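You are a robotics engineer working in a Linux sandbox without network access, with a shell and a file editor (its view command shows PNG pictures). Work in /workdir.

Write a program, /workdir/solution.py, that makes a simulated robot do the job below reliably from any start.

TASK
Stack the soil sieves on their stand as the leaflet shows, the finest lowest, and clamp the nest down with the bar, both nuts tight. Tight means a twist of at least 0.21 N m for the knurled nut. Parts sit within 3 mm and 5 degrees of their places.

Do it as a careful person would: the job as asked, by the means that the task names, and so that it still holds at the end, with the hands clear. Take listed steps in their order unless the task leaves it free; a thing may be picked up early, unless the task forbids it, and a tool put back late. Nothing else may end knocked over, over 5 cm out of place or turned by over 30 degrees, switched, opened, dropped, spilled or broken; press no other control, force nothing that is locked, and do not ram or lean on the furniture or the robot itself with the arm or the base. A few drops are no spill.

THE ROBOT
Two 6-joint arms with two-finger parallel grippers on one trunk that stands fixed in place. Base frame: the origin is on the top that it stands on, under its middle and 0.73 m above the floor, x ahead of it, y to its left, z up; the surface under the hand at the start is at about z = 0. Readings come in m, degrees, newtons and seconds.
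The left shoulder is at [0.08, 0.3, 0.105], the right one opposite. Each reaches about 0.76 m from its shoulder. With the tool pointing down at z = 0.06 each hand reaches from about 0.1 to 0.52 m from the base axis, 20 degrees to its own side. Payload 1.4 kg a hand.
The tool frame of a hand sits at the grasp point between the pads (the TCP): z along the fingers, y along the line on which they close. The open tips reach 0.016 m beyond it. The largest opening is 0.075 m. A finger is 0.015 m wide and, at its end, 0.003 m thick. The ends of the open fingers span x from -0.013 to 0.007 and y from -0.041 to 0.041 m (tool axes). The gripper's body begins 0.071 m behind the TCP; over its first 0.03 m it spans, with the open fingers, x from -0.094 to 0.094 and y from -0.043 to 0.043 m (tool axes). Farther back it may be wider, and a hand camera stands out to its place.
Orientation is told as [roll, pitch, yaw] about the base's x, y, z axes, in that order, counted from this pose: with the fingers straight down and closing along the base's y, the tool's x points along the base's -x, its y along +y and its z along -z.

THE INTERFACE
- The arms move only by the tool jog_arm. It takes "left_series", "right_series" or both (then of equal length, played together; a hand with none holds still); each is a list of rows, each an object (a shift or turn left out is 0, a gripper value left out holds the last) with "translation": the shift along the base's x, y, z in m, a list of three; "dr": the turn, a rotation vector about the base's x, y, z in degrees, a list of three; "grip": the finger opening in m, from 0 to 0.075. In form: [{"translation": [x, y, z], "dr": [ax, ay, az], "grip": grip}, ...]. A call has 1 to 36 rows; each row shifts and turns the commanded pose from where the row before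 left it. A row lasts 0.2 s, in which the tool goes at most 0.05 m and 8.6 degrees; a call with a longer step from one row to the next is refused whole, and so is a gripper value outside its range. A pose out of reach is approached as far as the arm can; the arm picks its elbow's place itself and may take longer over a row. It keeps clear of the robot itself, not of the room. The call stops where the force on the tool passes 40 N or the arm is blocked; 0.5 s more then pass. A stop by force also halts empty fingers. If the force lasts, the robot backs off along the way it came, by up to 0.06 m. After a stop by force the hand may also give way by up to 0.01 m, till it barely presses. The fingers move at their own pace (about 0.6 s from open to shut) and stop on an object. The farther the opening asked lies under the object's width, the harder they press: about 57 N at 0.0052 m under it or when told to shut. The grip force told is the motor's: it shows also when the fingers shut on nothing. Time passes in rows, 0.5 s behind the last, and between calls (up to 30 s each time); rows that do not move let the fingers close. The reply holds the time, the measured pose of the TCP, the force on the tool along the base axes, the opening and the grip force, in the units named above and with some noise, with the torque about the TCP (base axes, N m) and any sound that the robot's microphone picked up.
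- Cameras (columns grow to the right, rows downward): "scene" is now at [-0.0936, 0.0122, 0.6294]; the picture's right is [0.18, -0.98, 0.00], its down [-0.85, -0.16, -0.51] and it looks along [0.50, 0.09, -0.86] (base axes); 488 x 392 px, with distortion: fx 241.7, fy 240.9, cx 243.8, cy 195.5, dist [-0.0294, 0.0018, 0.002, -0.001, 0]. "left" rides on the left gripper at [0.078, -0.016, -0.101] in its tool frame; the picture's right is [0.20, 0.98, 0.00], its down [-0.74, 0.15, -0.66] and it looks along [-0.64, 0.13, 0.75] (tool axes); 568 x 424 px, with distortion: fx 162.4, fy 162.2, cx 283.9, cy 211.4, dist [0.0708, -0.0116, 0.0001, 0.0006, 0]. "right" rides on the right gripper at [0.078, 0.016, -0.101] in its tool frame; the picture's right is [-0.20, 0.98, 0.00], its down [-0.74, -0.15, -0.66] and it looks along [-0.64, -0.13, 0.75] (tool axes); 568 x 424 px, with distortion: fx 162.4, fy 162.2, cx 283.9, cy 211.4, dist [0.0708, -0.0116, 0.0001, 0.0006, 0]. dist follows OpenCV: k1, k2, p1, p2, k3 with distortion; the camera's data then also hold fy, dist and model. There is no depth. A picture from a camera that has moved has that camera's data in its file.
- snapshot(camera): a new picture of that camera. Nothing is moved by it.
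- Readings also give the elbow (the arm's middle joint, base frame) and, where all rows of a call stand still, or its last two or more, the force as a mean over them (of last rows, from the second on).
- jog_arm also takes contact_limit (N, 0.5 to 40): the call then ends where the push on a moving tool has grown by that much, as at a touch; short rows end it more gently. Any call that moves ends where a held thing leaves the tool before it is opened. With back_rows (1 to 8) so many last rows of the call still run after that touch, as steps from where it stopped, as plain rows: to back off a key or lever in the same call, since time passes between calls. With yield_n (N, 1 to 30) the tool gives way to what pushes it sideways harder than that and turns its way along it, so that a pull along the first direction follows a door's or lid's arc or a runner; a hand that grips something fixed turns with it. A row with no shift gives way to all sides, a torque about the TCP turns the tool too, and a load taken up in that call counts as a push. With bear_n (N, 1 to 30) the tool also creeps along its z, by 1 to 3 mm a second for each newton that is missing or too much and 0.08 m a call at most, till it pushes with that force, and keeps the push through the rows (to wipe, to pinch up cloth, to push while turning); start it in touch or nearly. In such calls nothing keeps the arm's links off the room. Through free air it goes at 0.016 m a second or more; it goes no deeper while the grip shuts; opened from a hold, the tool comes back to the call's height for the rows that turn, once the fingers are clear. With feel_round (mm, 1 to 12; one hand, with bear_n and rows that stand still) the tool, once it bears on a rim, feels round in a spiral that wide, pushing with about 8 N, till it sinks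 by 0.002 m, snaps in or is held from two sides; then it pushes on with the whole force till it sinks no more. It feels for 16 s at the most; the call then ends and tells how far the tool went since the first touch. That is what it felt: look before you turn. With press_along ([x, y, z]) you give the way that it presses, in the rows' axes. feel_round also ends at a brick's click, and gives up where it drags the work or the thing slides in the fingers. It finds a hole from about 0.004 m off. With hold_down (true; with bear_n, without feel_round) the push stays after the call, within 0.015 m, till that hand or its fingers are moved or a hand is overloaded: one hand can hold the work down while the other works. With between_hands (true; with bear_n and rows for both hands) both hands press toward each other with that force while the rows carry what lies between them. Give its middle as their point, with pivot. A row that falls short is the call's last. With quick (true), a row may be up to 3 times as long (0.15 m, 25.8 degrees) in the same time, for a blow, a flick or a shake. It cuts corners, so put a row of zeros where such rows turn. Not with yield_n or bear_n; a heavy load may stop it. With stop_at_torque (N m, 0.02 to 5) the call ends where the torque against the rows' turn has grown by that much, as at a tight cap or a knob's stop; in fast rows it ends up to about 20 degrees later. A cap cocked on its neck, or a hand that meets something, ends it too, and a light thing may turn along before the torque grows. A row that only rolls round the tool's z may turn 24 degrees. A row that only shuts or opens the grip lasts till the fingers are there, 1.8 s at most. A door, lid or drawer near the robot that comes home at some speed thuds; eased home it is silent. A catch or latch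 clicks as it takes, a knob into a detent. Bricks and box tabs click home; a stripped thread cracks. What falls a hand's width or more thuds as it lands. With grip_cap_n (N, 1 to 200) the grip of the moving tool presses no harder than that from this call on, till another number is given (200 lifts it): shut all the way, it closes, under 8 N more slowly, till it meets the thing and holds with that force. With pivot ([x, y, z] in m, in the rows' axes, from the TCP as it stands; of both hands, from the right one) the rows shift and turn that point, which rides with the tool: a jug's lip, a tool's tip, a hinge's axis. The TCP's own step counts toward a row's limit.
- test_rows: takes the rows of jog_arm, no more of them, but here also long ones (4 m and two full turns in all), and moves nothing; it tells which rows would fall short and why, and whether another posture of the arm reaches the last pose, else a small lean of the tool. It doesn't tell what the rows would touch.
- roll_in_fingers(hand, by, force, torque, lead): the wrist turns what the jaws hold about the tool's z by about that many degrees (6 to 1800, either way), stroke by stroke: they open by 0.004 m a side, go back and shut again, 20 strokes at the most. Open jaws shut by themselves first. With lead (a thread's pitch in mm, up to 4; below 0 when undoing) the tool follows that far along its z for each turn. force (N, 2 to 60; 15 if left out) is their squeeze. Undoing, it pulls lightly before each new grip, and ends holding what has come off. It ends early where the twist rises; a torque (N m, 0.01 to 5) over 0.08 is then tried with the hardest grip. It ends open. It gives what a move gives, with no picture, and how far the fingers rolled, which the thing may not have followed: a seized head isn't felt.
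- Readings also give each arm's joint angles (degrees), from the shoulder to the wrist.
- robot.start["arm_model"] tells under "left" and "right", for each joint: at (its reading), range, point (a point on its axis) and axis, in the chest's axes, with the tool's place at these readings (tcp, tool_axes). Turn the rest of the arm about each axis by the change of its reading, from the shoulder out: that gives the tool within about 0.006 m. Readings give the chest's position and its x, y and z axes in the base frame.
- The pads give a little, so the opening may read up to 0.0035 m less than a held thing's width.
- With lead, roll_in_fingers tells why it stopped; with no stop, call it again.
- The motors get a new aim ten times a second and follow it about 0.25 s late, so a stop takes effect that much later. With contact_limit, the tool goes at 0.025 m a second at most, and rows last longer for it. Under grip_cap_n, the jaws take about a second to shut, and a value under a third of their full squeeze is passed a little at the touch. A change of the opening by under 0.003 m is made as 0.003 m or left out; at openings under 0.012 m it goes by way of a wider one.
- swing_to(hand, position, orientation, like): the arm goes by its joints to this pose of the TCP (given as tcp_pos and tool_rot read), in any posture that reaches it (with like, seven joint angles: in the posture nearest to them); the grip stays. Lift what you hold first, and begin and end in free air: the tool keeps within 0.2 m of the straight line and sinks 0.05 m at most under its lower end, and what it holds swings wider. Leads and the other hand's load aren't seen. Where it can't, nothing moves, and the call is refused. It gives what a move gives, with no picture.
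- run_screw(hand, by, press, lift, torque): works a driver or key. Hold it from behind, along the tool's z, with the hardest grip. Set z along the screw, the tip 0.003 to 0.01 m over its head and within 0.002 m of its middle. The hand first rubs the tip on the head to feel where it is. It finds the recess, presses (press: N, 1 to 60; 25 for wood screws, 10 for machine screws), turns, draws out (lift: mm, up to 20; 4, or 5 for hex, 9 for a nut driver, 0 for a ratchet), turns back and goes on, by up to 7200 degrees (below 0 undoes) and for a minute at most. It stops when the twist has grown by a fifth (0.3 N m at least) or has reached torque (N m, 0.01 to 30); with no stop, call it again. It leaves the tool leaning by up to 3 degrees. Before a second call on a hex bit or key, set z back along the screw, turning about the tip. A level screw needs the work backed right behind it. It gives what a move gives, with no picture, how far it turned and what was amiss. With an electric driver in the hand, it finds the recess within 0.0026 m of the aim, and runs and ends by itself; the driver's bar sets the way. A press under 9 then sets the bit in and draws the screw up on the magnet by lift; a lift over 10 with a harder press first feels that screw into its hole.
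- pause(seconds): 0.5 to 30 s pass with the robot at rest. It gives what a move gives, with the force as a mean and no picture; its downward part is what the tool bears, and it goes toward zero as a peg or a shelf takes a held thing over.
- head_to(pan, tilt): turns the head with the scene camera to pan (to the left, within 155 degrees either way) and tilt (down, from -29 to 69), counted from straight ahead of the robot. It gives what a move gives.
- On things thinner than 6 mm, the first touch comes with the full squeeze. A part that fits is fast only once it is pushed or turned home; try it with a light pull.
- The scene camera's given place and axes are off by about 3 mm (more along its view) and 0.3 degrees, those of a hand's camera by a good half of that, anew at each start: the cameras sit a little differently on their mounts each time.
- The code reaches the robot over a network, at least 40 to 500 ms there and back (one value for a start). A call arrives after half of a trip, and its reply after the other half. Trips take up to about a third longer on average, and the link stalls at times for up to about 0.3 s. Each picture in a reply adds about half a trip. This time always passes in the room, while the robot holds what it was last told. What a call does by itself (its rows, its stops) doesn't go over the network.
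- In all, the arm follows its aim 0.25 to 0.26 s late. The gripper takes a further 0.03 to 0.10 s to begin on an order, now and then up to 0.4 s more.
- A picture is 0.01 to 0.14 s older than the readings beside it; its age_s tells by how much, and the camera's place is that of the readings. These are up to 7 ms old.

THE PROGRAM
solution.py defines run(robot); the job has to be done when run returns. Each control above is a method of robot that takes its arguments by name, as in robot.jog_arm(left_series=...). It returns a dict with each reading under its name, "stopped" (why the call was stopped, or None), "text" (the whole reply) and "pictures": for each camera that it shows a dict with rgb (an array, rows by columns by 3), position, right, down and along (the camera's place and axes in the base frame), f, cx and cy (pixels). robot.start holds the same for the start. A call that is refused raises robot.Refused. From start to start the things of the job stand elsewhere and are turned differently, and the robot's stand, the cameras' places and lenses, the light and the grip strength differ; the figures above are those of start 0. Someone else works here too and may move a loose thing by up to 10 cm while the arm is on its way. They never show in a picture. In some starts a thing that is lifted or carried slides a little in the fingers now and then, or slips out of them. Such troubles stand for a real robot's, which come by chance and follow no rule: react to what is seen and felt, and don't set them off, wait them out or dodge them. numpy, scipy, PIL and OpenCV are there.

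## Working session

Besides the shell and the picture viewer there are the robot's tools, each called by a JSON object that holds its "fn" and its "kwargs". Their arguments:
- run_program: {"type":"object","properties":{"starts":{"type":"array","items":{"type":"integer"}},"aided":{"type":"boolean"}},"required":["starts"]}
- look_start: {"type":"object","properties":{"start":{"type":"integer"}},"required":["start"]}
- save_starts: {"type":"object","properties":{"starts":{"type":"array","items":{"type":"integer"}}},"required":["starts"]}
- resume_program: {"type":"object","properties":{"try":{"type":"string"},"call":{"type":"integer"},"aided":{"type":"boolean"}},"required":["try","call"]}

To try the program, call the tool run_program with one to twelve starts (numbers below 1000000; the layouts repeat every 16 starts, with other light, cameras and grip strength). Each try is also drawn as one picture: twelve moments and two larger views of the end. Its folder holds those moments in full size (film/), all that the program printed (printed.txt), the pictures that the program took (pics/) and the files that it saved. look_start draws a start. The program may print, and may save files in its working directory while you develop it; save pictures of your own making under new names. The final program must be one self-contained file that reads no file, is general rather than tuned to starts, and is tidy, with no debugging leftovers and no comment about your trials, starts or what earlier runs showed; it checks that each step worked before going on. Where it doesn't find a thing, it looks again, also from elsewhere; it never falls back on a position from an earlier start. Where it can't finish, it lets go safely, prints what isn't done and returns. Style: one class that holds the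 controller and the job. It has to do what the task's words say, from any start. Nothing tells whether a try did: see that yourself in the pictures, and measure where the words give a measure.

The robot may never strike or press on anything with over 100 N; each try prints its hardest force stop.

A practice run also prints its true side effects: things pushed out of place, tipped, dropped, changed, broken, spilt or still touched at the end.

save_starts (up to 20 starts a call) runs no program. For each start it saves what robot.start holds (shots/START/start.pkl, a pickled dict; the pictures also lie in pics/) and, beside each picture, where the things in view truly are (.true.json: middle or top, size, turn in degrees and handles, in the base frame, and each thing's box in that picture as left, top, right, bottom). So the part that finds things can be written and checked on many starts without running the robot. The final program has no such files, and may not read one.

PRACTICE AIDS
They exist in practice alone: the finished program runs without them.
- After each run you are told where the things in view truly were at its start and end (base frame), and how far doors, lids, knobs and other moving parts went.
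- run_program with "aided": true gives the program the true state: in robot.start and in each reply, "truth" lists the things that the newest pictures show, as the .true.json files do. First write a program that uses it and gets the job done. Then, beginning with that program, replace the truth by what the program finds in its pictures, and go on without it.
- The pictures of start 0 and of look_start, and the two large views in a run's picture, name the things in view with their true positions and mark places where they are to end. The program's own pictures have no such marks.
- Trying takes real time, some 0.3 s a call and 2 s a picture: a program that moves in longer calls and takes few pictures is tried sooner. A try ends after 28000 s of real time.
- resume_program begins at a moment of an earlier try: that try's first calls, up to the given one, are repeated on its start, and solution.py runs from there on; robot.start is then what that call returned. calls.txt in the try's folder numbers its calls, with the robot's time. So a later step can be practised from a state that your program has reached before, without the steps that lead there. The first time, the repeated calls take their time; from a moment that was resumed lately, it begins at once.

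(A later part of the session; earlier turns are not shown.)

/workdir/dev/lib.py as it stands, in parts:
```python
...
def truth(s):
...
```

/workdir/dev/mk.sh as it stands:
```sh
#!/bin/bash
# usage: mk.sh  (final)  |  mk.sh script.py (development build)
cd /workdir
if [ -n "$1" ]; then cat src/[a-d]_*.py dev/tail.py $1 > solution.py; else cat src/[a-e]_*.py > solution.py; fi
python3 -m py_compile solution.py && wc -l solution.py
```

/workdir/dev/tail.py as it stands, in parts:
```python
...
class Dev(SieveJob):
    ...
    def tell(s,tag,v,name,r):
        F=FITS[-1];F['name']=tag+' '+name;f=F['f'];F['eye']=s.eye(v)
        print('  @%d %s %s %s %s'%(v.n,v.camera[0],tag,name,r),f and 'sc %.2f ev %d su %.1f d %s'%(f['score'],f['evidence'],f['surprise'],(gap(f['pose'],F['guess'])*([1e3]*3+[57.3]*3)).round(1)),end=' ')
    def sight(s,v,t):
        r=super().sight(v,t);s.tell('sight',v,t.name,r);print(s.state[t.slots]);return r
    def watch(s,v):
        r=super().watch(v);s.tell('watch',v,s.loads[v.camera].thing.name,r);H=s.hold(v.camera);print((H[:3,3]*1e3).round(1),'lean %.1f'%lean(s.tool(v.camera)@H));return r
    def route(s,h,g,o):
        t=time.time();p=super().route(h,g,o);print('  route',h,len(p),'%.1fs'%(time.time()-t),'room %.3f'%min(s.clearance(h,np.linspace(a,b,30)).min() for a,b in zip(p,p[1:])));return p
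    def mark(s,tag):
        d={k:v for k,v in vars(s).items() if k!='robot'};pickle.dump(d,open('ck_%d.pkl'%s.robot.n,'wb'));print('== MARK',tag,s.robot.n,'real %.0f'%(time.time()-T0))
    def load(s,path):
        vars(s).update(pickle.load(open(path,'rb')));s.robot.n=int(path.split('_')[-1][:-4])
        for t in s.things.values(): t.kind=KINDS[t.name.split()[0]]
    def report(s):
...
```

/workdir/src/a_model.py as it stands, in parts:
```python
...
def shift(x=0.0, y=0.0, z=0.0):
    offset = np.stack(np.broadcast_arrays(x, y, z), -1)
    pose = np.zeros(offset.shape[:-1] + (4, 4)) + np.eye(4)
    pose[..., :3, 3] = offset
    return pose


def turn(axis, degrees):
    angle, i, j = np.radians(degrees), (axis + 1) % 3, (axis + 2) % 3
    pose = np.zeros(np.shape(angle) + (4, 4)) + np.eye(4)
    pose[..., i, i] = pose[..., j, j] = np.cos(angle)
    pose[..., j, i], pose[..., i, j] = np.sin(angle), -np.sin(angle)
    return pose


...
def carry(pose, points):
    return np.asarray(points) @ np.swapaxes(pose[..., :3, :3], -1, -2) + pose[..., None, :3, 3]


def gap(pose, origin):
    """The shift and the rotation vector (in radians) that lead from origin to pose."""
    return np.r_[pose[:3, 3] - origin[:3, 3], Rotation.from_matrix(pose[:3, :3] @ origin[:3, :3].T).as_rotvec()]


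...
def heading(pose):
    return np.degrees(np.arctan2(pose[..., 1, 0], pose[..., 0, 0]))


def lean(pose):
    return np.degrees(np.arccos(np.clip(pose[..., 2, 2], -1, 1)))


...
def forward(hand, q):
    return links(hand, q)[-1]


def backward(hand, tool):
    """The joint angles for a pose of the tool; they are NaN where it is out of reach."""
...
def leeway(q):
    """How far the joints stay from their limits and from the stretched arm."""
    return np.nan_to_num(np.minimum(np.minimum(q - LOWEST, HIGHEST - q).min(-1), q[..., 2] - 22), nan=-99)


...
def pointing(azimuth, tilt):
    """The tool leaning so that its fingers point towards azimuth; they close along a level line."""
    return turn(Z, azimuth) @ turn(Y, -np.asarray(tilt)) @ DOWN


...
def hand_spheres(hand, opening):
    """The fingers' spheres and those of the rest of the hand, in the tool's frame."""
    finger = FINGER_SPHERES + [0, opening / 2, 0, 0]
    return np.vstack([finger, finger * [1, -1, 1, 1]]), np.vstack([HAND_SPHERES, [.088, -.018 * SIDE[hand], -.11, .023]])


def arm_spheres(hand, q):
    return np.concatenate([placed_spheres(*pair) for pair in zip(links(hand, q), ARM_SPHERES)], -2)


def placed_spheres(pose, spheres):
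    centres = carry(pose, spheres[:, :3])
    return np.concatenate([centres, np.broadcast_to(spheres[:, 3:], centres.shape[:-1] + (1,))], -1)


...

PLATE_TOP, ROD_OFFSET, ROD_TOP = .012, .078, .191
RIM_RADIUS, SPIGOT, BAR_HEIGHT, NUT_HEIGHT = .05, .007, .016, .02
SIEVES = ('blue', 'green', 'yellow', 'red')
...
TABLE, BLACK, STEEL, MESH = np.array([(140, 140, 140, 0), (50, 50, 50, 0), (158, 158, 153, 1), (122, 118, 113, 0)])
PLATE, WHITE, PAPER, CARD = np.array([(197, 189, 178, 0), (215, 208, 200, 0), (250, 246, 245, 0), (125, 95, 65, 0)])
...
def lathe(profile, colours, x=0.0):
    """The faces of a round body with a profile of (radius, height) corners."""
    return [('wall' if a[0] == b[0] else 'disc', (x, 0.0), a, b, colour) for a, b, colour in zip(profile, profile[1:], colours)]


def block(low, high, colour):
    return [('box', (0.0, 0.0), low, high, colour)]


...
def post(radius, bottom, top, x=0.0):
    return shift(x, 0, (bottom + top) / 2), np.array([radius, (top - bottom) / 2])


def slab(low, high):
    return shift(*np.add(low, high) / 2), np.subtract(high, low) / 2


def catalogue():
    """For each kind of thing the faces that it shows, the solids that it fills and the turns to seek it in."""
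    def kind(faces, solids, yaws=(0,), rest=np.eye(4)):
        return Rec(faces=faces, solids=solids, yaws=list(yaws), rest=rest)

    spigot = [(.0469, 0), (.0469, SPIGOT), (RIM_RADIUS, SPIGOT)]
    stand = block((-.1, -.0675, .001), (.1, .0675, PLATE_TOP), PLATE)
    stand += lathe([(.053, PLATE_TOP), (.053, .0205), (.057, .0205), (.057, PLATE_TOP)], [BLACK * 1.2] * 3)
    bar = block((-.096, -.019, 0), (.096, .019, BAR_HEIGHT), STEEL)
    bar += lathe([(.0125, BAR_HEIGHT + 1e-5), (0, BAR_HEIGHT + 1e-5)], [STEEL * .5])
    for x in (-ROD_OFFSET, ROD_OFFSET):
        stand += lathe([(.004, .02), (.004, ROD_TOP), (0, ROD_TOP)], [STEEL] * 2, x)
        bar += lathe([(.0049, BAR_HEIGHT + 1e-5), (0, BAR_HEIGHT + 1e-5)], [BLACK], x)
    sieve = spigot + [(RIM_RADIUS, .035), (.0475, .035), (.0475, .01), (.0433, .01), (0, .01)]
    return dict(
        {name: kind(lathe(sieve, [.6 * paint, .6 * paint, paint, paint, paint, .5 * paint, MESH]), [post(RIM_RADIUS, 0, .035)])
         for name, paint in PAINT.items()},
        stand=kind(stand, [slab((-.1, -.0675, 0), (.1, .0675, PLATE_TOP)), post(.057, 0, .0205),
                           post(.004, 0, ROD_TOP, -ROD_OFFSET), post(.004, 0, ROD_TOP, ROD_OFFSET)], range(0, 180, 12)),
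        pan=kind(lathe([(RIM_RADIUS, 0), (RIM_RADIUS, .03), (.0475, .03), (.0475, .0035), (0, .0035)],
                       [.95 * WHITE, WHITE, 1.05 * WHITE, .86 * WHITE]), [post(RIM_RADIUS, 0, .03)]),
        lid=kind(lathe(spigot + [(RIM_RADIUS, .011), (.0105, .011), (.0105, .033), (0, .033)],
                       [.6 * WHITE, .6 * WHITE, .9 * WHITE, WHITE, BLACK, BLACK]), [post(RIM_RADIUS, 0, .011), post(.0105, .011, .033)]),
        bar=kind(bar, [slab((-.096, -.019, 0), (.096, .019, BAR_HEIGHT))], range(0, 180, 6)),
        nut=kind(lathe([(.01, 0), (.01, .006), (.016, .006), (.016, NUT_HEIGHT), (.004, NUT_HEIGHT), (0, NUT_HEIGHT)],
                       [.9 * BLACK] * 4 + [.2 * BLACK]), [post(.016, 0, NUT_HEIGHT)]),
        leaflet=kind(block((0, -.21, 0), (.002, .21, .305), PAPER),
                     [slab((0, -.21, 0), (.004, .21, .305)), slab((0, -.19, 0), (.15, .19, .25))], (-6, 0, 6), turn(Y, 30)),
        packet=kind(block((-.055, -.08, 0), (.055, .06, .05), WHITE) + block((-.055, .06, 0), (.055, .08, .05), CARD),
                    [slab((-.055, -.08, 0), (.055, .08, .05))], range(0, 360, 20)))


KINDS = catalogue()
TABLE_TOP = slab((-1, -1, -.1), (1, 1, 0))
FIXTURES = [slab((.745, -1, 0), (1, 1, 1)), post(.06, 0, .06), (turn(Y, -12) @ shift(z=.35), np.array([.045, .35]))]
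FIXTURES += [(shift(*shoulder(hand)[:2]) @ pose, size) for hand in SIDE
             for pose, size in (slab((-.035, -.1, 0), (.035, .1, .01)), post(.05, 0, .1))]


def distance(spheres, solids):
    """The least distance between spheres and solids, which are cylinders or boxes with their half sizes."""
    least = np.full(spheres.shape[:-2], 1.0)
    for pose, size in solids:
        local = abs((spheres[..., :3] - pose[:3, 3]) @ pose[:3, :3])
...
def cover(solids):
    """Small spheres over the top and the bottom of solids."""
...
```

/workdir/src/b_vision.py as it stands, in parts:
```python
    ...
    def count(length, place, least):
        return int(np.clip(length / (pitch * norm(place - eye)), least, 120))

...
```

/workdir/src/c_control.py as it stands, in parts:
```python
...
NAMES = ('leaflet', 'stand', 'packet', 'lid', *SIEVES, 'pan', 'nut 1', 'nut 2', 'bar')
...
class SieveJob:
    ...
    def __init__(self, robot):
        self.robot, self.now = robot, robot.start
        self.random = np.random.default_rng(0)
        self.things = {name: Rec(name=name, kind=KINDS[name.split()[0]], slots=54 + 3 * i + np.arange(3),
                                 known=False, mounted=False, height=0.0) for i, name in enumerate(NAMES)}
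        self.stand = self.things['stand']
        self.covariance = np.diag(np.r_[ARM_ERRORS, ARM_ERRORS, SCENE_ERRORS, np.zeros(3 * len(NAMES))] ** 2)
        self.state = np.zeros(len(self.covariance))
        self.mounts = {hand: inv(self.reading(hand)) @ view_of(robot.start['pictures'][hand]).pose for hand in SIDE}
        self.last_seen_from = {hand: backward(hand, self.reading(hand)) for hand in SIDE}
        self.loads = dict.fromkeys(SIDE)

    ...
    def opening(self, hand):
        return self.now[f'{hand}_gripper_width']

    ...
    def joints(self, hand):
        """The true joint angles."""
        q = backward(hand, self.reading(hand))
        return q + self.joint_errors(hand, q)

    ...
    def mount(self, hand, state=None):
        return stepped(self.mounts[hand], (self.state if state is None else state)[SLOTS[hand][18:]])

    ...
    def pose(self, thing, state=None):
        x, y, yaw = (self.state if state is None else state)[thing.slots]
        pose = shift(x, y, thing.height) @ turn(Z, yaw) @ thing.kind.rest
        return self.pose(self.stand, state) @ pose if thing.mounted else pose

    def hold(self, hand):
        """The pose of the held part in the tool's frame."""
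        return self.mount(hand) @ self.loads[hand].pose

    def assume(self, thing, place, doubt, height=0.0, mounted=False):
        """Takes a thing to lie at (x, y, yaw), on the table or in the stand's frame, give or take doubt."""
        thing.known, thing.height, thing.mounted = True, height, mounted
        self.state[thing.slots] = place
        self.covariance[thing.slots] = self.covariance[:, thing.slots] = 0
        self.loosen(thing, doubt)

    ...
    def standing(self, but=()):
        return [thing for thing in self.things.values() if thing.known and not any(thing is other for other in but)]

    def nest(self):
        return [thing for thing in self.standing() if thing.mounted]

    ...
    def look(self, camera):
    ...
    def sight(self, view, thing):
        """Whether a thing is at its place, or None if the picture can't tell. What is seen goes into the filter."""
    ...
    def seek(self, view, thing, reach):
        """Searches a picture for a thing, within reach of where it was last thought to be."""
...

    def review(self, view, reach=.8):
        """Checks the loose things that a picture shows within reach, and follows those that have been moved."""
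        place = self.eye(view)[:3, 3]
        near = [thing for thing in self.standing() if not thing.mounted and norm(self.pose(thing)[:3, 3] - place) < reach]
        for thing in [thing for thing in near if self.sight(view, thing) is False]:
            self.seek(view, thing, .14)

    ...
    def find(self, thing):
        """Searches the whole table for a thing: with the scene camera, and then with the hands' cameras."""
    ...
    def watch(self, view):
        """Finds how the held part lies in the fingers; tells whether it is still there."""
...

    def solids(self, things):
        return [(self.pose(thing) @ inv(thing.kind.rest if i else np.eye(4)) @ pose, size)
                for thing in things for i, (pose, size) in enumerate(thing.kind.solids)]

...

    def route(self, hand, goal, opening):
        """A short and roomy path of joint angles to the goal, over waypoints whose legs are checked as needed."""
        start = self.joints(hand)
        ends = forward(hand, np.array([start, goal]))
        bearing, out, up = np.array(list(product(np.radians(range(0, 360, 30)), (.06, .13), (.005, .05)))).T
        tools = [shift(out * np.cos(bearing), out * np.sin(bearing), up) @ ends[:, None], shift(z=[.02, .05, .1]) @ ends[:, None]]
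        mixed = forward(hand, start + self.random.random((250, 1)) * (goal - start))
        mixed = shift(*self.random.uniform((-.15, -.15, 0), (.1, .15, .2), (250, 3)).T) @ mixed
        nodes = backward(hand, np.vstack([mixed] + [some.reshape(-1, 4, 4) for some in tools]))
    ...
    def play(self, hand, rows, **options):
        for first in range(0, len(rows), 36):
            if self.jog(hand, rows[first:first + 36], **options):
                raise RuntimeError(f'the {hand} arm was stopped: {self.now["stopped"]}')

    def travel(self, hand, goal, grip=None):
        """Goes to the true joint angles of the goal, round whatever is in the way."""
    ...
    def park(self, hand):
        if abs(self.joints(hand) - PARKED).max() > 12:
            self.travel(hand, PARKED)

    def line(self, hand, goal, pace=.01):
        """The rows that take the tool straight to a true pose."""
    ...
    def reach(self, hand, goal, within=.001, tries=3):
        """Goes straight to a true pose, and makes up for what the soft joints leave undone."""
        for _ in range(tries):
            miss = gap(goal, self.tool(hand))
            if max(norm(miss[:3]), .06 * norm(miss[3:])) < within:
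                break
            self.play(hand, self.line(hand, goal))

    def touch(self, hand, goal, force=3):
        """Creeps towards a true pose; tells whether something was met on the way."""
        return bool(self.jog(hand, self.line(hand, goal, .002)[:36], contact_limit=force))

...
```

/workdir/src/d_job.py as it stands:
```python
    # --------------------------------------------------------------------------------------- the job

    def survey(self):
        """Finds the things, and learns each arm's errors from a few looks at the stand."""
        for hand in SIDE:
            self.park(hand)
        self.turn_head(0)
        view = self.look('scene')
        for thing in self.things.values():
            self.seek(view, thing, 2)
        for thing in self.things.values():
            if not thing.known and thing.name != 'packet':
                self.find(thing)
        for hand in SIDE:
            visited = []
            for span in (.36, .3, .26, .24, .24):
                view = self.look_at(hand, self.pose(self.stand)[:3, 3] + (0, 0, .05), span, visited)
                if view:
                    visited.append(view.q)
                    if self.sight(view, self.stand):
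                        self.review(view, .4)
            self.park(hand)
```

View /workdir/dev/sheet.png

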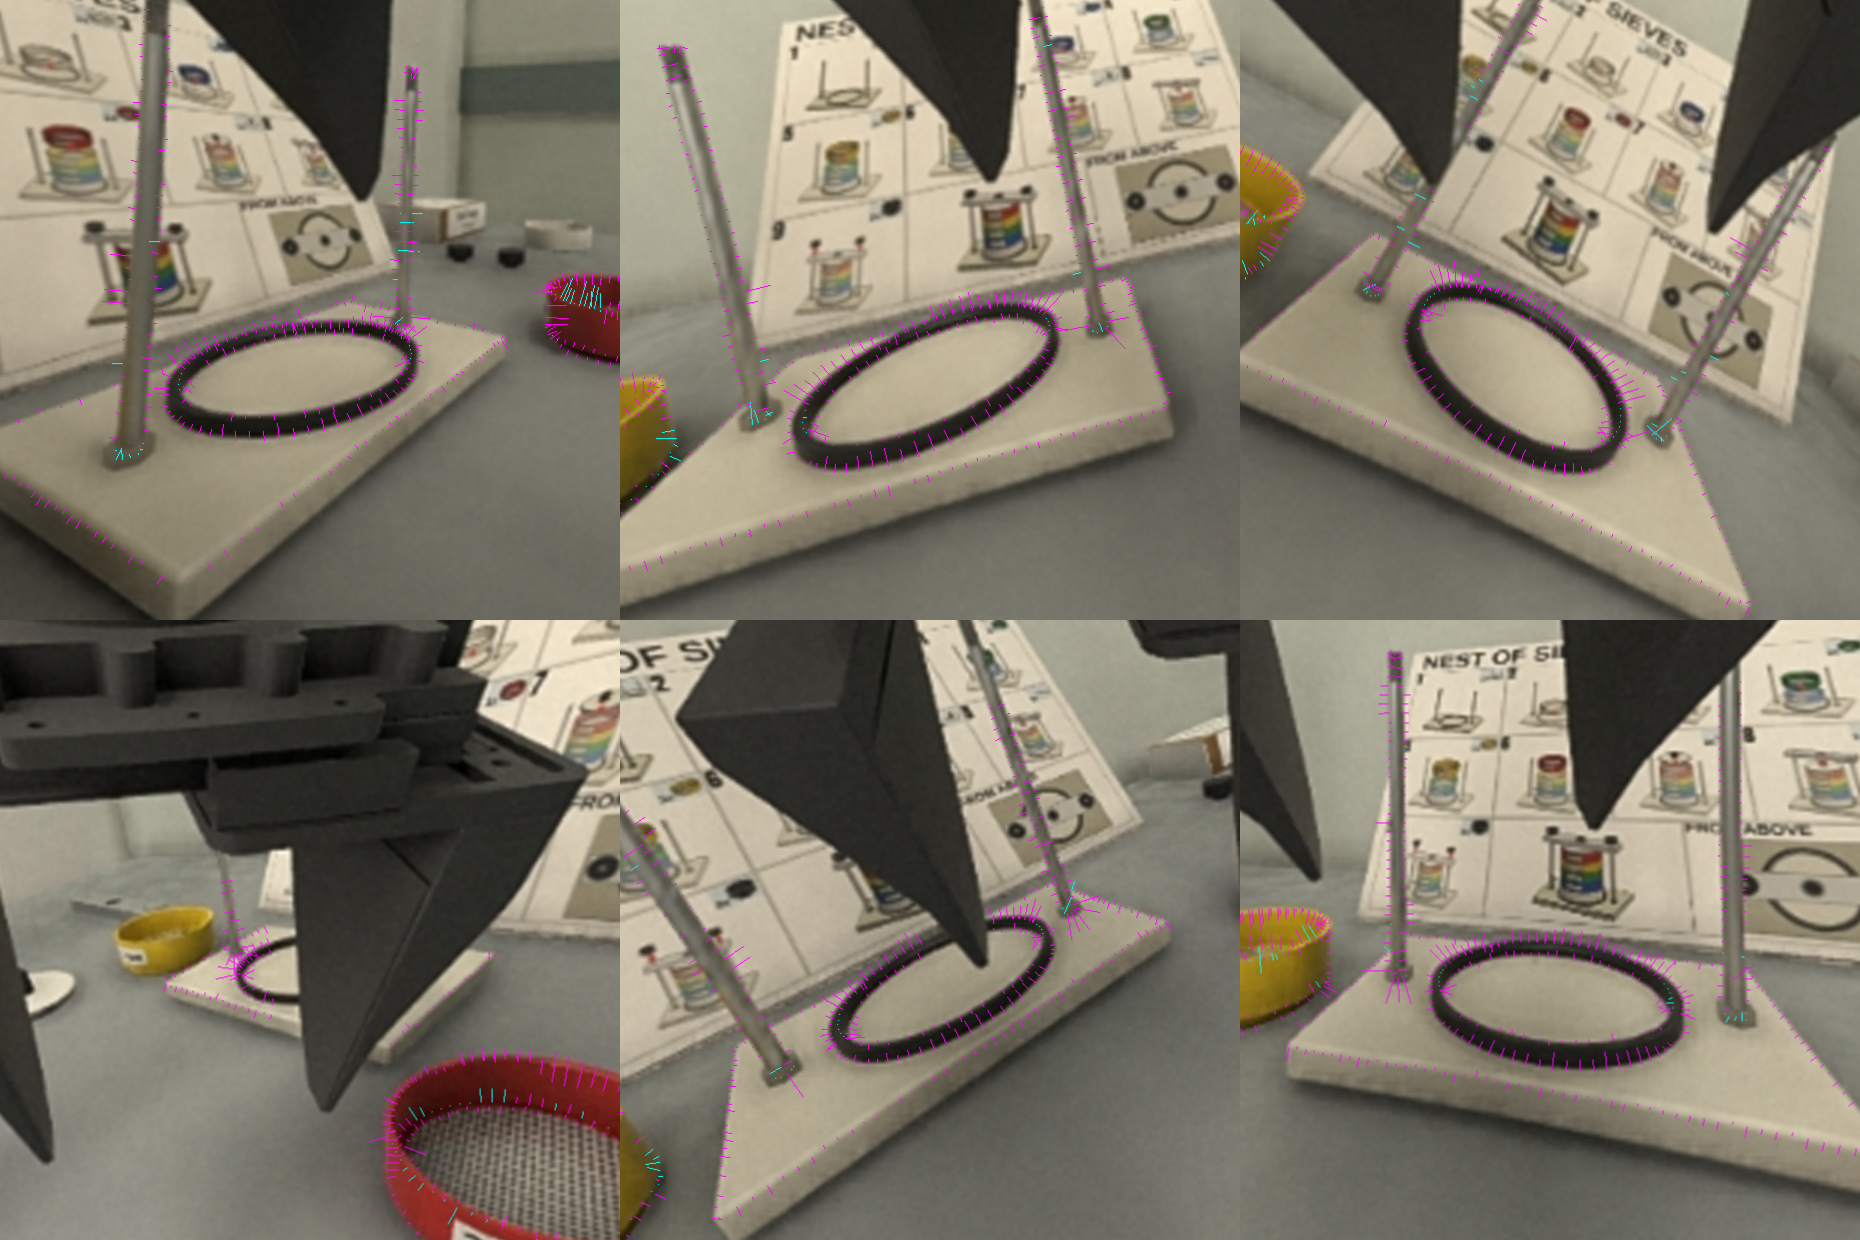

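```bash
cd /workdir/src; python3 - <<'E'
s=open('a_model.py').read()
s=s.replace("PLATE_TOP, ROD_OFFSET, ROD_TOP = .012,","PLATE_TOP, ROD_OFFSET, ROD_TOP = .0167,")
s=s.replace("block((-.1, -.0675, .001), (.1, .0675, PLATE_TOP), PLATE)","block((-.1, -.068, .001), (.1, .068, PLATE_TOP), PLATE)")
s=s.replace("[(.053, PLATE_TOP), (.053, .0205), (.057, .0205), (.057, PLATE_TOP)]","[(.0535, PLATE_TOP), (.0535, .025), (.057, .025), (.057, PLATE_TOP)]")
s=s.replace("lathe([(.004, .02), (.004, ROD_TOP), (0, ROD_TOP)], [STEEL] * 2, x)","lathe([(.004, .022), (.004, ROD_TOP), (0, ROD_TOP)], [STEEL] * 2, x)")
s=s.replace("slab((-.1, -.0675, 0), (.1, .0675, PLATE_TOP)), post(.057, 0, .0205)","slab((-.1, -.068, 0), (.1, .068, PLATE_TOP)), post(.057, 0, .025)")
s=s.replace("(.0475, .035), (.0475, .01)","(.0474, .035), (.0474, .01)")
s=s.replace('''KINDS = catalogue()
''','''KINDS = catalogue()

# For each part: where the TCP grips it (off its middle, above its foot), the fingers' opening, the height of
# its seat on the stand, and how far it sinks into that seat.
HANDLING = {name: Rec(aside=.0488, height=.031, opening=.026, seat=PLATE_TOP + .023 + .028 * i, depth=SPIGOT)
            for i, name in enumerate(SIEVES)}
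HANDLING.update(pan=Rec(aside=.0488, height=.027, opening=.026, seat=PLATE_TOP, depth=.0085),
                lid=Rec(aside=0, height=.0295, opening=.044, seat=PLATE_TOP + .135, depth=SPIGOT),
                bar=Rec(aside=0, height=.0185, opening=.06, seat=PLATE_TOP + .146, depth=ROD_TOP - PLATE_TOP - .146),
                nut=Rec(aside=0, height=.0195, opening=.052, seat=ROD_TOP, depth=0))
''')
open('a_model.py','w').write(s)
s=open('c_control.py').read()
s=s.replace('''        self.things = {name: Rec(name=name, kind=KINDS[name.split()[0]], slots=54 + 3 * i + np.arange(3),
                                 known=False, mounted=False, height=0.0) for i, name in enumerate(NAMES)}''','''        self.things = {name: Rec(name=name, kind=KINDS[name.split()[0]], handling=HANDLING.get(name.split()[0]),
                                 slots=54 + 3 * i + np.arange(3), known=False, mounted=False, height=0.0)
                       for i, name in enumerate(NAMES)}''')
a=s.index("    def solids(self, things)");b=s.index("    def route(")
s=s[:a]+'''    def solids(self, touching=()):
        """What stands in the way. Of things that may be touched, only the stand's rods count."""
        solids = []
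        for thing in self.standing():
            first = 2 * any(thing is other for other in touching)
            solids += [(self.pose(thing) @ inv(thing.kind.rest) @ pose, size) for pose, size in thing.kind.solids[first:]]
        sides = [self.state[thing.slots[1]] for thing in self.standing()]
        walls = [slab((-1, max([.46] + sides) + .13, 0), (1, 2, 1)), slab((-1, -2, 0), (1, min([-.46] + sides) - .16, 1))]
        return solids + FIXTURES + walls + ([] if touching else [TABLE_TOP])

    def clearance(self, hand, q, opening=None, load=None, touching=()):
        """The room around the arm at each of the joint angles q. The load is a thing with its pose in the tool's
        frame; it and the fingers may come up to the table and to other things if they are touching these."""
        if load is None and self.loads[hand]:
            load = self.loads[hand].thing, self.hold(hand)
        fingers, body = hand_spheres(hand, self.opening(hand) if opening is None else opening)
        if load:
            fingers = np.vstack([fingers, placed_spheres(load[1], cover(load[0].kind.solids))])
        tool = forward(hand, q)
        body = np.concatenate([placed_spheres(tool, body), arm_spheres(hand, q)[..., 3:, :]], -2)
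        other, = SIDE.keys() - {hand}
        other_arm = [(shift(*centre), np.array([.07, .07])) for centre in
                     [*arm_spheres(other, self.joints(other))[4::3, :3], *carry(self.tool(other), [(0, 0, -.04), (0, 0, -.13)])]]
        return np.minimum(distance(body, self.solids() + other_arm),
                          distance(placed_spheres(tool, fingers), self.solids(touching) + other_arm))

'''+s[b:]
s=s.replace("if not thing.mounted and norm(self.pose(thing)[:3, 3] - place) < reach]","if not thing.mounted and norm(self.pose(thing)[:3, 3] - place) < reach]")
s=s.replace('''    def review(self, view, reach=.8):''','''    def review(self, view, reach=.8, but=()):''').replace("near = [thing for thing in self.standing() if not","near = [thing for thing in self.standing(but) if not")
open('c_control.py','w').write(s)
s=open('a_model.py').read()
s=s.replace("[slab((0, -.21, 0), (.004, .21, .305)), slab((0, -.19, 0), (.15, .19, .25))]","[(turn(Y, 30) @ shift(z=.153), np.array([.003, .21, .153])), slab((.13, -.21, 0), (.19, .21, .24))]")
open('a_model.py','w').write(s)
s=open('d_job.py').read()
s=s.replace("self.review(view, .4)","self.review(view, .4, [self.stand])")
s+='''    def seat(self, part):
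        """The true pose that a part is to take on the stand."""
        below = [other for other in self.nest() if other is not part]
        x, y = self.state[max(below, key=lambda other: other.height).slots[:2]] if below else (0, 0)
        if part.name == 'bar':
            x, y = 0, 0
        if part.name.startswith('nut'):
            x, y = part.rod * ROD_OFFSET, 0
        return self.pose(self.stand) @ shift(x, y, part.handling.seat)

    def stance(self, hand, part, place, grip, rise, touching, loaded):
        """The merit of the best way to turn a grip round a part at a place, and the tool's pose for that."""
        tools = place @ turn(Z, np.array([0, 180]) if part.name == 'bar' else np.arange(0, 360, 6)) @ grip
        low, high = backward(hand, tools), backward(hand, shift(z=rise) @ tools)
        free = np.minimum(self.leeway(hand, low), self.leeway(hand, high))
        if free.max() < 1:
            return -1, None
        tools, low, high, free = (values[free >= 1] for values in (tools, low, high, free))
        room = np.minimum(self.clearance(hand, low, part.handling.opening, (), touching),
                          self.clearance(hand, high, part.handling.opening, (part, inv(grip)), touching))
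        merit = np.where(room > .002, np.minimum(free, 10) / 10 + np.minimum(room, .02) / .02, -1) - abs(low[:, 4:]).sum(1) / 1000
        return merit.max(), tools[merit.argmax()]

    def stance_to_take(self, hand, part, grip):
        return self.stance(hand, part, self.pose(part), grip, .04, [part, *self.nest() * part.mounted], False)

    def stance_to_fit(self, hand, part, grip):
        return self.stance(hand, part, self.seat(part), grip, part.handling.depth + .01, [self.stand, *self.nest()], True)

    def grips(self, part):
        """The tool's poses in a part's frame that hold it."""
        return [shift(-.005, aside, part.handling.height) @ pointing(0, tilt)
                for tilt in range(20, 50, 4) for aside in {part.handling.aside, -part.handling.aside}]

    def choose(self, part):
        """The hand and the grip that serve best both to take a part and to fit it."""
        plans = [(min(self.stance_to_take(hand, part, grip)[0], self.stance_to_fit(hand, part, grip)[0]) - abs(lean(grip) - 152) / 200, hand, grip)
                 for hand in SIDE for grip in self.grips(part)]
        return max(plans, key=lambda plan: plan[0])

    def take(self, hand, part, grip):
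        """Picks a part up and makes sure that it hangs in the fingers."""
        self.park(*SIDE.keys() - {hand})
        grasp = inv(self.pose(part)) @ self.stance_to_take(hand, part, grip)[1]
        self.travel(hand, backward(hand, shift(z=.04) @ self.pose(part) @ grasp), part.handling.opening)
        for rise in (.04, .027, 0):
            if rise:
                self.reach(hand, shift(z=rise) @ self.pose(part) @ grasp, .002)
            elif self.touch(hand, self.pose(part) @ grasp, 6) and gap(self.tool(hand), self.pose(part) @ grasp)[2] > .004:
                self.reach(hand, shift(z=.03) @ self.pose(part) @ grasp, .004)
                raise RuntimeError(f'the fingers met something over the {part.name}')
            view = self.look(hand)
            if not self.sight(view, part):
                self.reach(hand, shift(z=.04) @ self.pose(part) @ grasp, .004)
                if not self.seek(view, part, .14):
                    self.find(part)
                raise RuntimeError(f'the {part.name} was not where it had been')
            if rise == .04:
                self.review(view, .25, [part])
        self.reach(hand, self.pose(part) @ grasp, .0015)
        self.loads[hand] = Rec(thing=part, pose=inv(self.tool(hand) @ self.mount(hand)) @ self.pose(part))
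        self.grip(hand, 0)
        part.known = False
        self.play(hand, self.line(hand, shift(z=.03) @ self.tool(hand)))
        if not self.watch(self.look(hand)):
            raise RuntimeError(f'the {part.name} is not in the fingers')

    def observe(self, hand):
        """Looks at the held part and at the stand with what is on it."""
        view, part = self.look(hand), self.loads[hand].thing
        if not self.watch(view):
            raise RuntimeError(f'the {part.name} has left the fingers')
        if not self.sight(view, self.stand):
            raise RuntimeError('the stand is not as it was')
        if self.nest():
            self.sight(view, max(self.nest(), key=lambda other: other.height))

    def fit_part(self, hand):
        part = self.loads[hand].thing
        merit, tool = self.stance_to_fit(hand, part, inv(self.hold(hand)))
        yaw = turn(Z, heading(inv(self.seat(part)) @ tool @ self.hold(hand)))

        def goal(rise):
            return shift(z=rise) @ self.seat(part) @ yaw @ inv(self.hold(hand))

        def miss():
            return gap(self.tool(hand) @ self.hold(hand), self.seat(part) @ yaw)

        depth = part.handling.depth
        self.travel(hand, backward(hand, goal(depth + .01)))
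        self.observe(hand)
        for rise, within in ((.006, .001), (.002, .0004)):
            for _ in range(4):
                self.reach(hand, goal(depth + rise), within)
                self.observe(hand)
                print('   miss', miss() * ([1e3] * 3 + [57.3] * 3))
                if norm(miss()[:2]) < within:
                    break
        met = self.touch(hand, goal(-.003))
        self.observe(hand)
        print('   down', met, miss() * ([1e3] * 3 + [57.3] * 3))
        there = inv(self.pose(self.stand)) @ self.tool(hand) @ self.hold(hand)
        self.grip(hand, part.handling.opening)
        self.loads[hand] = None
        self.assume(part, (*there[:2, 3], 0), .001, part.handling.seat, True)
        self.reach(hand, shift(z=.027) @ self.tool(hand), .004)
        view = self.look(hand)
        self.sight(view, self.stand)
        self.sight(view, part)

'''
open('d_job.py','w').write(s)
E
cd ../dev; python3 - <<'E'
s=open('tail.py').read()
s=s.replace("for t in s.things.values(): t.kind=KINDS[t.name.split()[0]]","for t in s.things.values(): t.kind=KINDS[t.name.split()[0]];t.handling=HANDLING.get(t.name.split()[0])")
s=s.replace("r=super().sight(v,t);s.tell('sight',v,t.name,r);print(s.state[t.slots]);return r","r=super().sight(v,t)\n        if r is not None: s.tell('sight',v,t.name,r);print(s.state[t.slots])\n        return r")
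s=s.replace("    def mark(s,tag):","    def choose(s,t):\n        t0=time.time();r=super().choose(t);print('CHOOSE',t.name,'%.2f'%r[0],r[1],'tilt %.0f'%(180-lean(r[2])),r[2][:3,3],'%.1fs'%(time.time()-t0));return r\n    def mark(s,tag):")
s=s.replace("print('== MARK',tag,s.robot.n,'real %.0f'%(time.time()-T0))","print('== MARK',tag,s.robot.n,'real %.0f'%(time.time()-T0),[(v[-1]['centre'],v[-1]['tilt']) for k,v in s.robot.truth.items() if tag in k or 'stand' in k])")
open('tail.py','w').write(s)
E
cat > s1.py <<'E'
def script(j,p):
    j.__init__(p);j.survey();j.mark('survey')
    for n in ('pan',*SIEVES,'lid'):
        t=j.things[n];m,h,g=j.choose(t);j.take(h,t,g);j.mark('took');j.fit_part(h);j.mark(n)
E
./mk.sh dev/s1.py
```

```text
1105 solution.py
```

{"fn": "run_program", "kwargs": {"starts": [6], "aided": true}}

```text
start 6: the program ran to its end; ended at 82 s after 36 calls; force stops 0; side effects: sn pan is still touched; picture: runs/011_start6/film.png
truly, at the start (base frame, m): sieve stand middle [0.39, -0.018, 0.096], turned 90.0 degrees; sieve pan middle [0.437, -0.53, 0.015], turned -44.0 degrees; blue sieve middle [0.219, 0.348, 0.018], turned -92.0 degrees; green sieve middle [0.228, -0.372, 0.018], turned 120.0 degrees; yellow sieve middle [0.391, 0.159, 0.018], turned -87.0 degrees; red sieve middle [0.273, -0.199, 0.018], turned -73.0 degrees; sieve lid middle [0.251, 0.214, 0.017], turned -168.0 degrees; clamp bar middle [0.47, 0.364, 0.008], turned 87.0 degrees; knurled nut middle [0.499, -0.35, 0.01], turned -76.0 degrees; knurled nut middle [0.434, -0.36, 0.01], turned 94.0 degrees; sieve leaflet middle [0.624, -0.056, 0.133], turned -90.0 degrees; soil bag packet middle [0.64, -0.5, 0.025], turned -86.0 degrees
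truly, at the end (base frame, m): sieve stand middle [0.39, -0.018, 0.096], turned 90.0 degrees; sieve pan middle [0.437, -0.531, 0.041], turned -43.0 degrees; blue sieve middle [0.219, 0.348, 0.018], turned -92.0 degrees; green sieve middle [0.228, -0.372, 0.018], turned 120.0 degrees; yellow sieve middle [0.391, 0.159, 0.018], turned -87.0 degrees; red sieve middle [0.273, -0.199, 0.018], turned -73.0 degrees; sieve lid middle [0.251, 0.214, 0.017], turned -168.0 degrees; clamp bar middle [0.47, 0.364, 0.008], turned 87.0 degrees; knurled nut middle [0.499, -0.35, 0.01], turned -76.0 degrees; knurled nut middle [0.434, -0.36, 0.01], turned 94.0 degrees; soil bag packet middle [0.64, -0.5, 0.025], turned -86.0 degrees
al(depth + .01)))
    ~~~~~~~~~~~^^^^^^^^^^^^^^^^^^^^^^^^^^^^^^^^^^^^^^^^^
  File "solution.py", line 872, in travel
    corners = self.route(hand, goal, max(grip or 0, self.opening(hand)))
  File "solution.py", line 1080, in route
    t=time.time();p=super().route(h,g,o);print('  route',h,len(p),'%.1fs'%(time.time()-t),'room %.3f'%min(s.clearance(h,np.linspace(a,b,30)).min() for a,b in zip(p,p[1:])));return p
                    ~~~~~~~~~~~~~^^^^^^^
  File "solution.py", line 853, in route
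    raise RuntimeError(f'no free way for the {hand} hand')
RuntimeError: no free way for the right hand

real 87 s, 36 calls
```

```bash
cd /workdir; cat $(ls -d runs/* | tail -1)/out.txt | cut -c1-190 | awk '/MARK survey/{f=1} f' | head -120
```

```text
== MARK survey 26 real 68 [([0.39, -0.018, 0.096], 0)]
CHOOSE pan 1.94 right tilt 32 [-0.005   0.0488  0.027 ] 1.2s
  route right 3 0.1s room 0.023
  #27 jog_ r 16 t72.8 [0.4606, -0.4873, 0.0812] F [0.4, 0.5, 0.4] T [-0.01, 0.01, -0.03] w 0.0258 0.0   
  @28 r sight pan True sc 0.74 ev 252 su 22.7 d [-10.2  -8.2  -8.1   0.7  -0.5  -0.8] [ 0.4223 -0.5326  0.    ]
  @28 r sight nut 1 True sc 0.69 ev 46 su 1.1 d [-2.3 -0.7 -1.2  0.   0.  -0.1] [ 0.4875 -0.3535  0.    ]
  #29 jog_ r 3 t74.4 [0.4498, -0.4901, 0.0607] F [0.3, 0.6, 2.1] T [0.02, 0.03, -0.02] w 0.0258 0.1   
  @30 r sight pan True sc 0.72 ev 231 su 2.4 d [-0.7 -1.6 -0.8 -0.2 -0.  -0.2] [ 0.4222 -0.532   0.    ]
  #31 jog_ r 14 t78.1 [0.4483, -0.4901, 0.0346] F [0.1, -0.3, 1.7] T [0.05, 0.06, -0.03] w 0.0258 0.0   {'contact_limit': 6}
  @32 r sight pan True sc 0.69 ev 204 su 3.3 d [ 0.9 -1.7 -0.7 -0.2  0.  -0.2] [ 0.422  -0.5315  0.    ]
  #33 jog_ r 1 t79.2 [0.4493, -0.4905, 0.0338] F [0.5, -0.1, 1.4] T [0.05, 0.06, -0.06] w 0.0258 0.0   
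  #34 jog_ r 1 t80.2 [0.4495, -0.4903, 0.0332] F [-2.4, 1.1, 0.4] T [0.0, -0.03, -0.02] w 0.003 53.9   
  #35 jog_ r 4 t81.6 [0.4493, -0.4895, 0.0594] F [0.2, -0.4, -2.7] T [0.0, -0.04, -0.02] w 0.003 54.3   
  @36 r watch pan True sc 0.70 ev 163 su 3.9 d [-0.8  1.3  0.4 -0.4  0.2  0.2] [  9.2 -48.7  24.7] lean 0.1
== MARK took 36 real 81 [([0.39, -0.018, 0.096], 0)]
Traceback (most recent call last):
  File "solution.py", line 1097, in run
    try: script(j,p)
         ~~~~~~^^^^^
  File "solution.py", line 1105, in script
    t=j.things[n];m,h,g=j.choose(t);j.take(h,t,g);j.mark('took');j.fit_part(h);j.mark(n)
                                                                 ~~~~~~~~~~^^^
  File "solution.py", line 1024, in fit_part
    self.travel(hand, backward(hand, goal(depth + .01)))
    ~~~~~~~~~~~^^^^^^^^^^^^^^^^^^^^^^^^^^^^^^^^^^^^^^^^^
  File "solution.py", line 872, in travel
    corners = self.route(hand, goal, max(grip or 0, self.opening(hand)))
  File "solution.py", line 1080, in route
    t=time.time();p=super().route(h,g,o);print('  route',h,len(p),'%.1fs'%(time.time()-t),'room %.3f'%min(s.clearance(h,np.linspace(a,b,30)).min() for a,b in zip(p,p[1:])));return p
                    ~~~~~~~~~~~~~^^^^^^^
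  File "solution.py", line 853, in route
    raise RuntimeError(f'no free way for the {hand} hand')
RuntimeError: no free way for the right hand

left [-0.6 -1.5  1.  -0.5 -1.2 -1.3] [ 0.   0.9 -0.3  0.6  0.5  0. ] [ 1.7  0.7 -2.1] sd [0.2 0.4 0.7 0.3 0.2 0.3] [0.9 0.9 1. ]
right [-1.8  0.4  0.7  3.   3.2 -1.8] [ 0.   0.  -0.3  0.5  0.2  0. ] [-2.5  1.3  1.6] sd [0.2 0.4 0.7 0.3 0.2 0.3] [0.7 0.8 1. ]
leaflet True [ 0.5275 -0.0567  0.    ] -1.5 [0.0013 0.0015 0.3344]
stand True [ 0.3841 -0.0192  0.    ] 88.8 [0.0009 0.0011 0.1886]
packet True [ 0.6305 -0.5084  0.    ] 4.6 [0.0027 0.0025 1.2434]
lid True [0.2486 0.2164 0.    ] 0.0 [0.0013 0.001  0.    ]
blue True [0.22   0.3529 0.    ] 0.0 [0.0016 0.0012 0.    ]
green True [ 0.2178 -0.3718  0.    ] 0.0 [0.0015 0.0016 0.    ]
yellow True [0.3894 0.1582 0.    ] 0.0 [0.0012 0.0011 0.    ]
red True [ 0.2641 -0.199   0.    ] 0.0 [0.0009 0.001  0.    ]
pan False [ 0.422  -0.5315  0.    ] 0.0 [0.0014 0.0013 0.    ]
nut 1 True [ 0.4875 -0.3526  0.    ] 0.0 [0.0015 0.0014 0.    ]
nut 2 True [ 0.4239 -0.362   0.    ] 0.0 [0.0022 0.0021 0.    ]
bar True [0.4714 0.3645 0.    ] 86.8 [0.0022 0.002  0.9597]
```

```bash
cd /workdir; ls; ls src dev runs; wc -l src/* dev/*
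```

```text
__pycache__
dev
pics
runs
shots
solution.py
src
start0
dev:
ba.py
base.py
cal.pkl
cal.py
cal2.py
det.py
fing.py
fing2.py
hand.png
hand.py
kin0.py
lay.py
leaf.png
leaf.py
lib.py
m_parts.py
m_stand.py
mk.sh
s1.py
scene0.png
scene1.png
scene2.png
scene3.png
sheet.png
sheet.py
t.py
tail.py
vis.py
vis0.py
zoom.py

runs:
002_start6
003_start6
004_start6
005_start6
006_start13
006_start2
006_start9
007_start6
009_start6
010_start6
011_start6

src:
a_model.py
b_vision.py
c_control.py
d_job.py
     273 src/a_model.py
     268 src/b_vision.py
     370 src/c_control.py
     133 src/d_job.py
      69 dev/ba.py
      81 dev/base.py
    1060 dev/cal.pkl
      24 dev/cal.py
      24 dev/cal2.py
      26 dev/det.py
      10 dev/fing.py
      26 dev/fing2.py
    8979 dev/hand.png
       9 dev/hand.py
      22 dev/kin0.py
      14 dev/lay.py
    7286 dev/leaf.png
       9 dev/leaf.py
      46 dev/lib.py
      27 dev/m_parts.py
      21 dev/m_stand.py
       5 dev/mk.sh
       4 dev/s1.py
   17668 dev/scene0.png
   18640 dev/scene1.png
   17343 dev/scene2.png
   17469 dev/scene3.png
   11187 dev/sheet.png
      16 dev/sheet.py
      16 dev/t.py
      57 dev/tail.py
     169 dev/vis.py
     120 dev/vis0.py
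      14 dev/zoom.py
  101485 total
```

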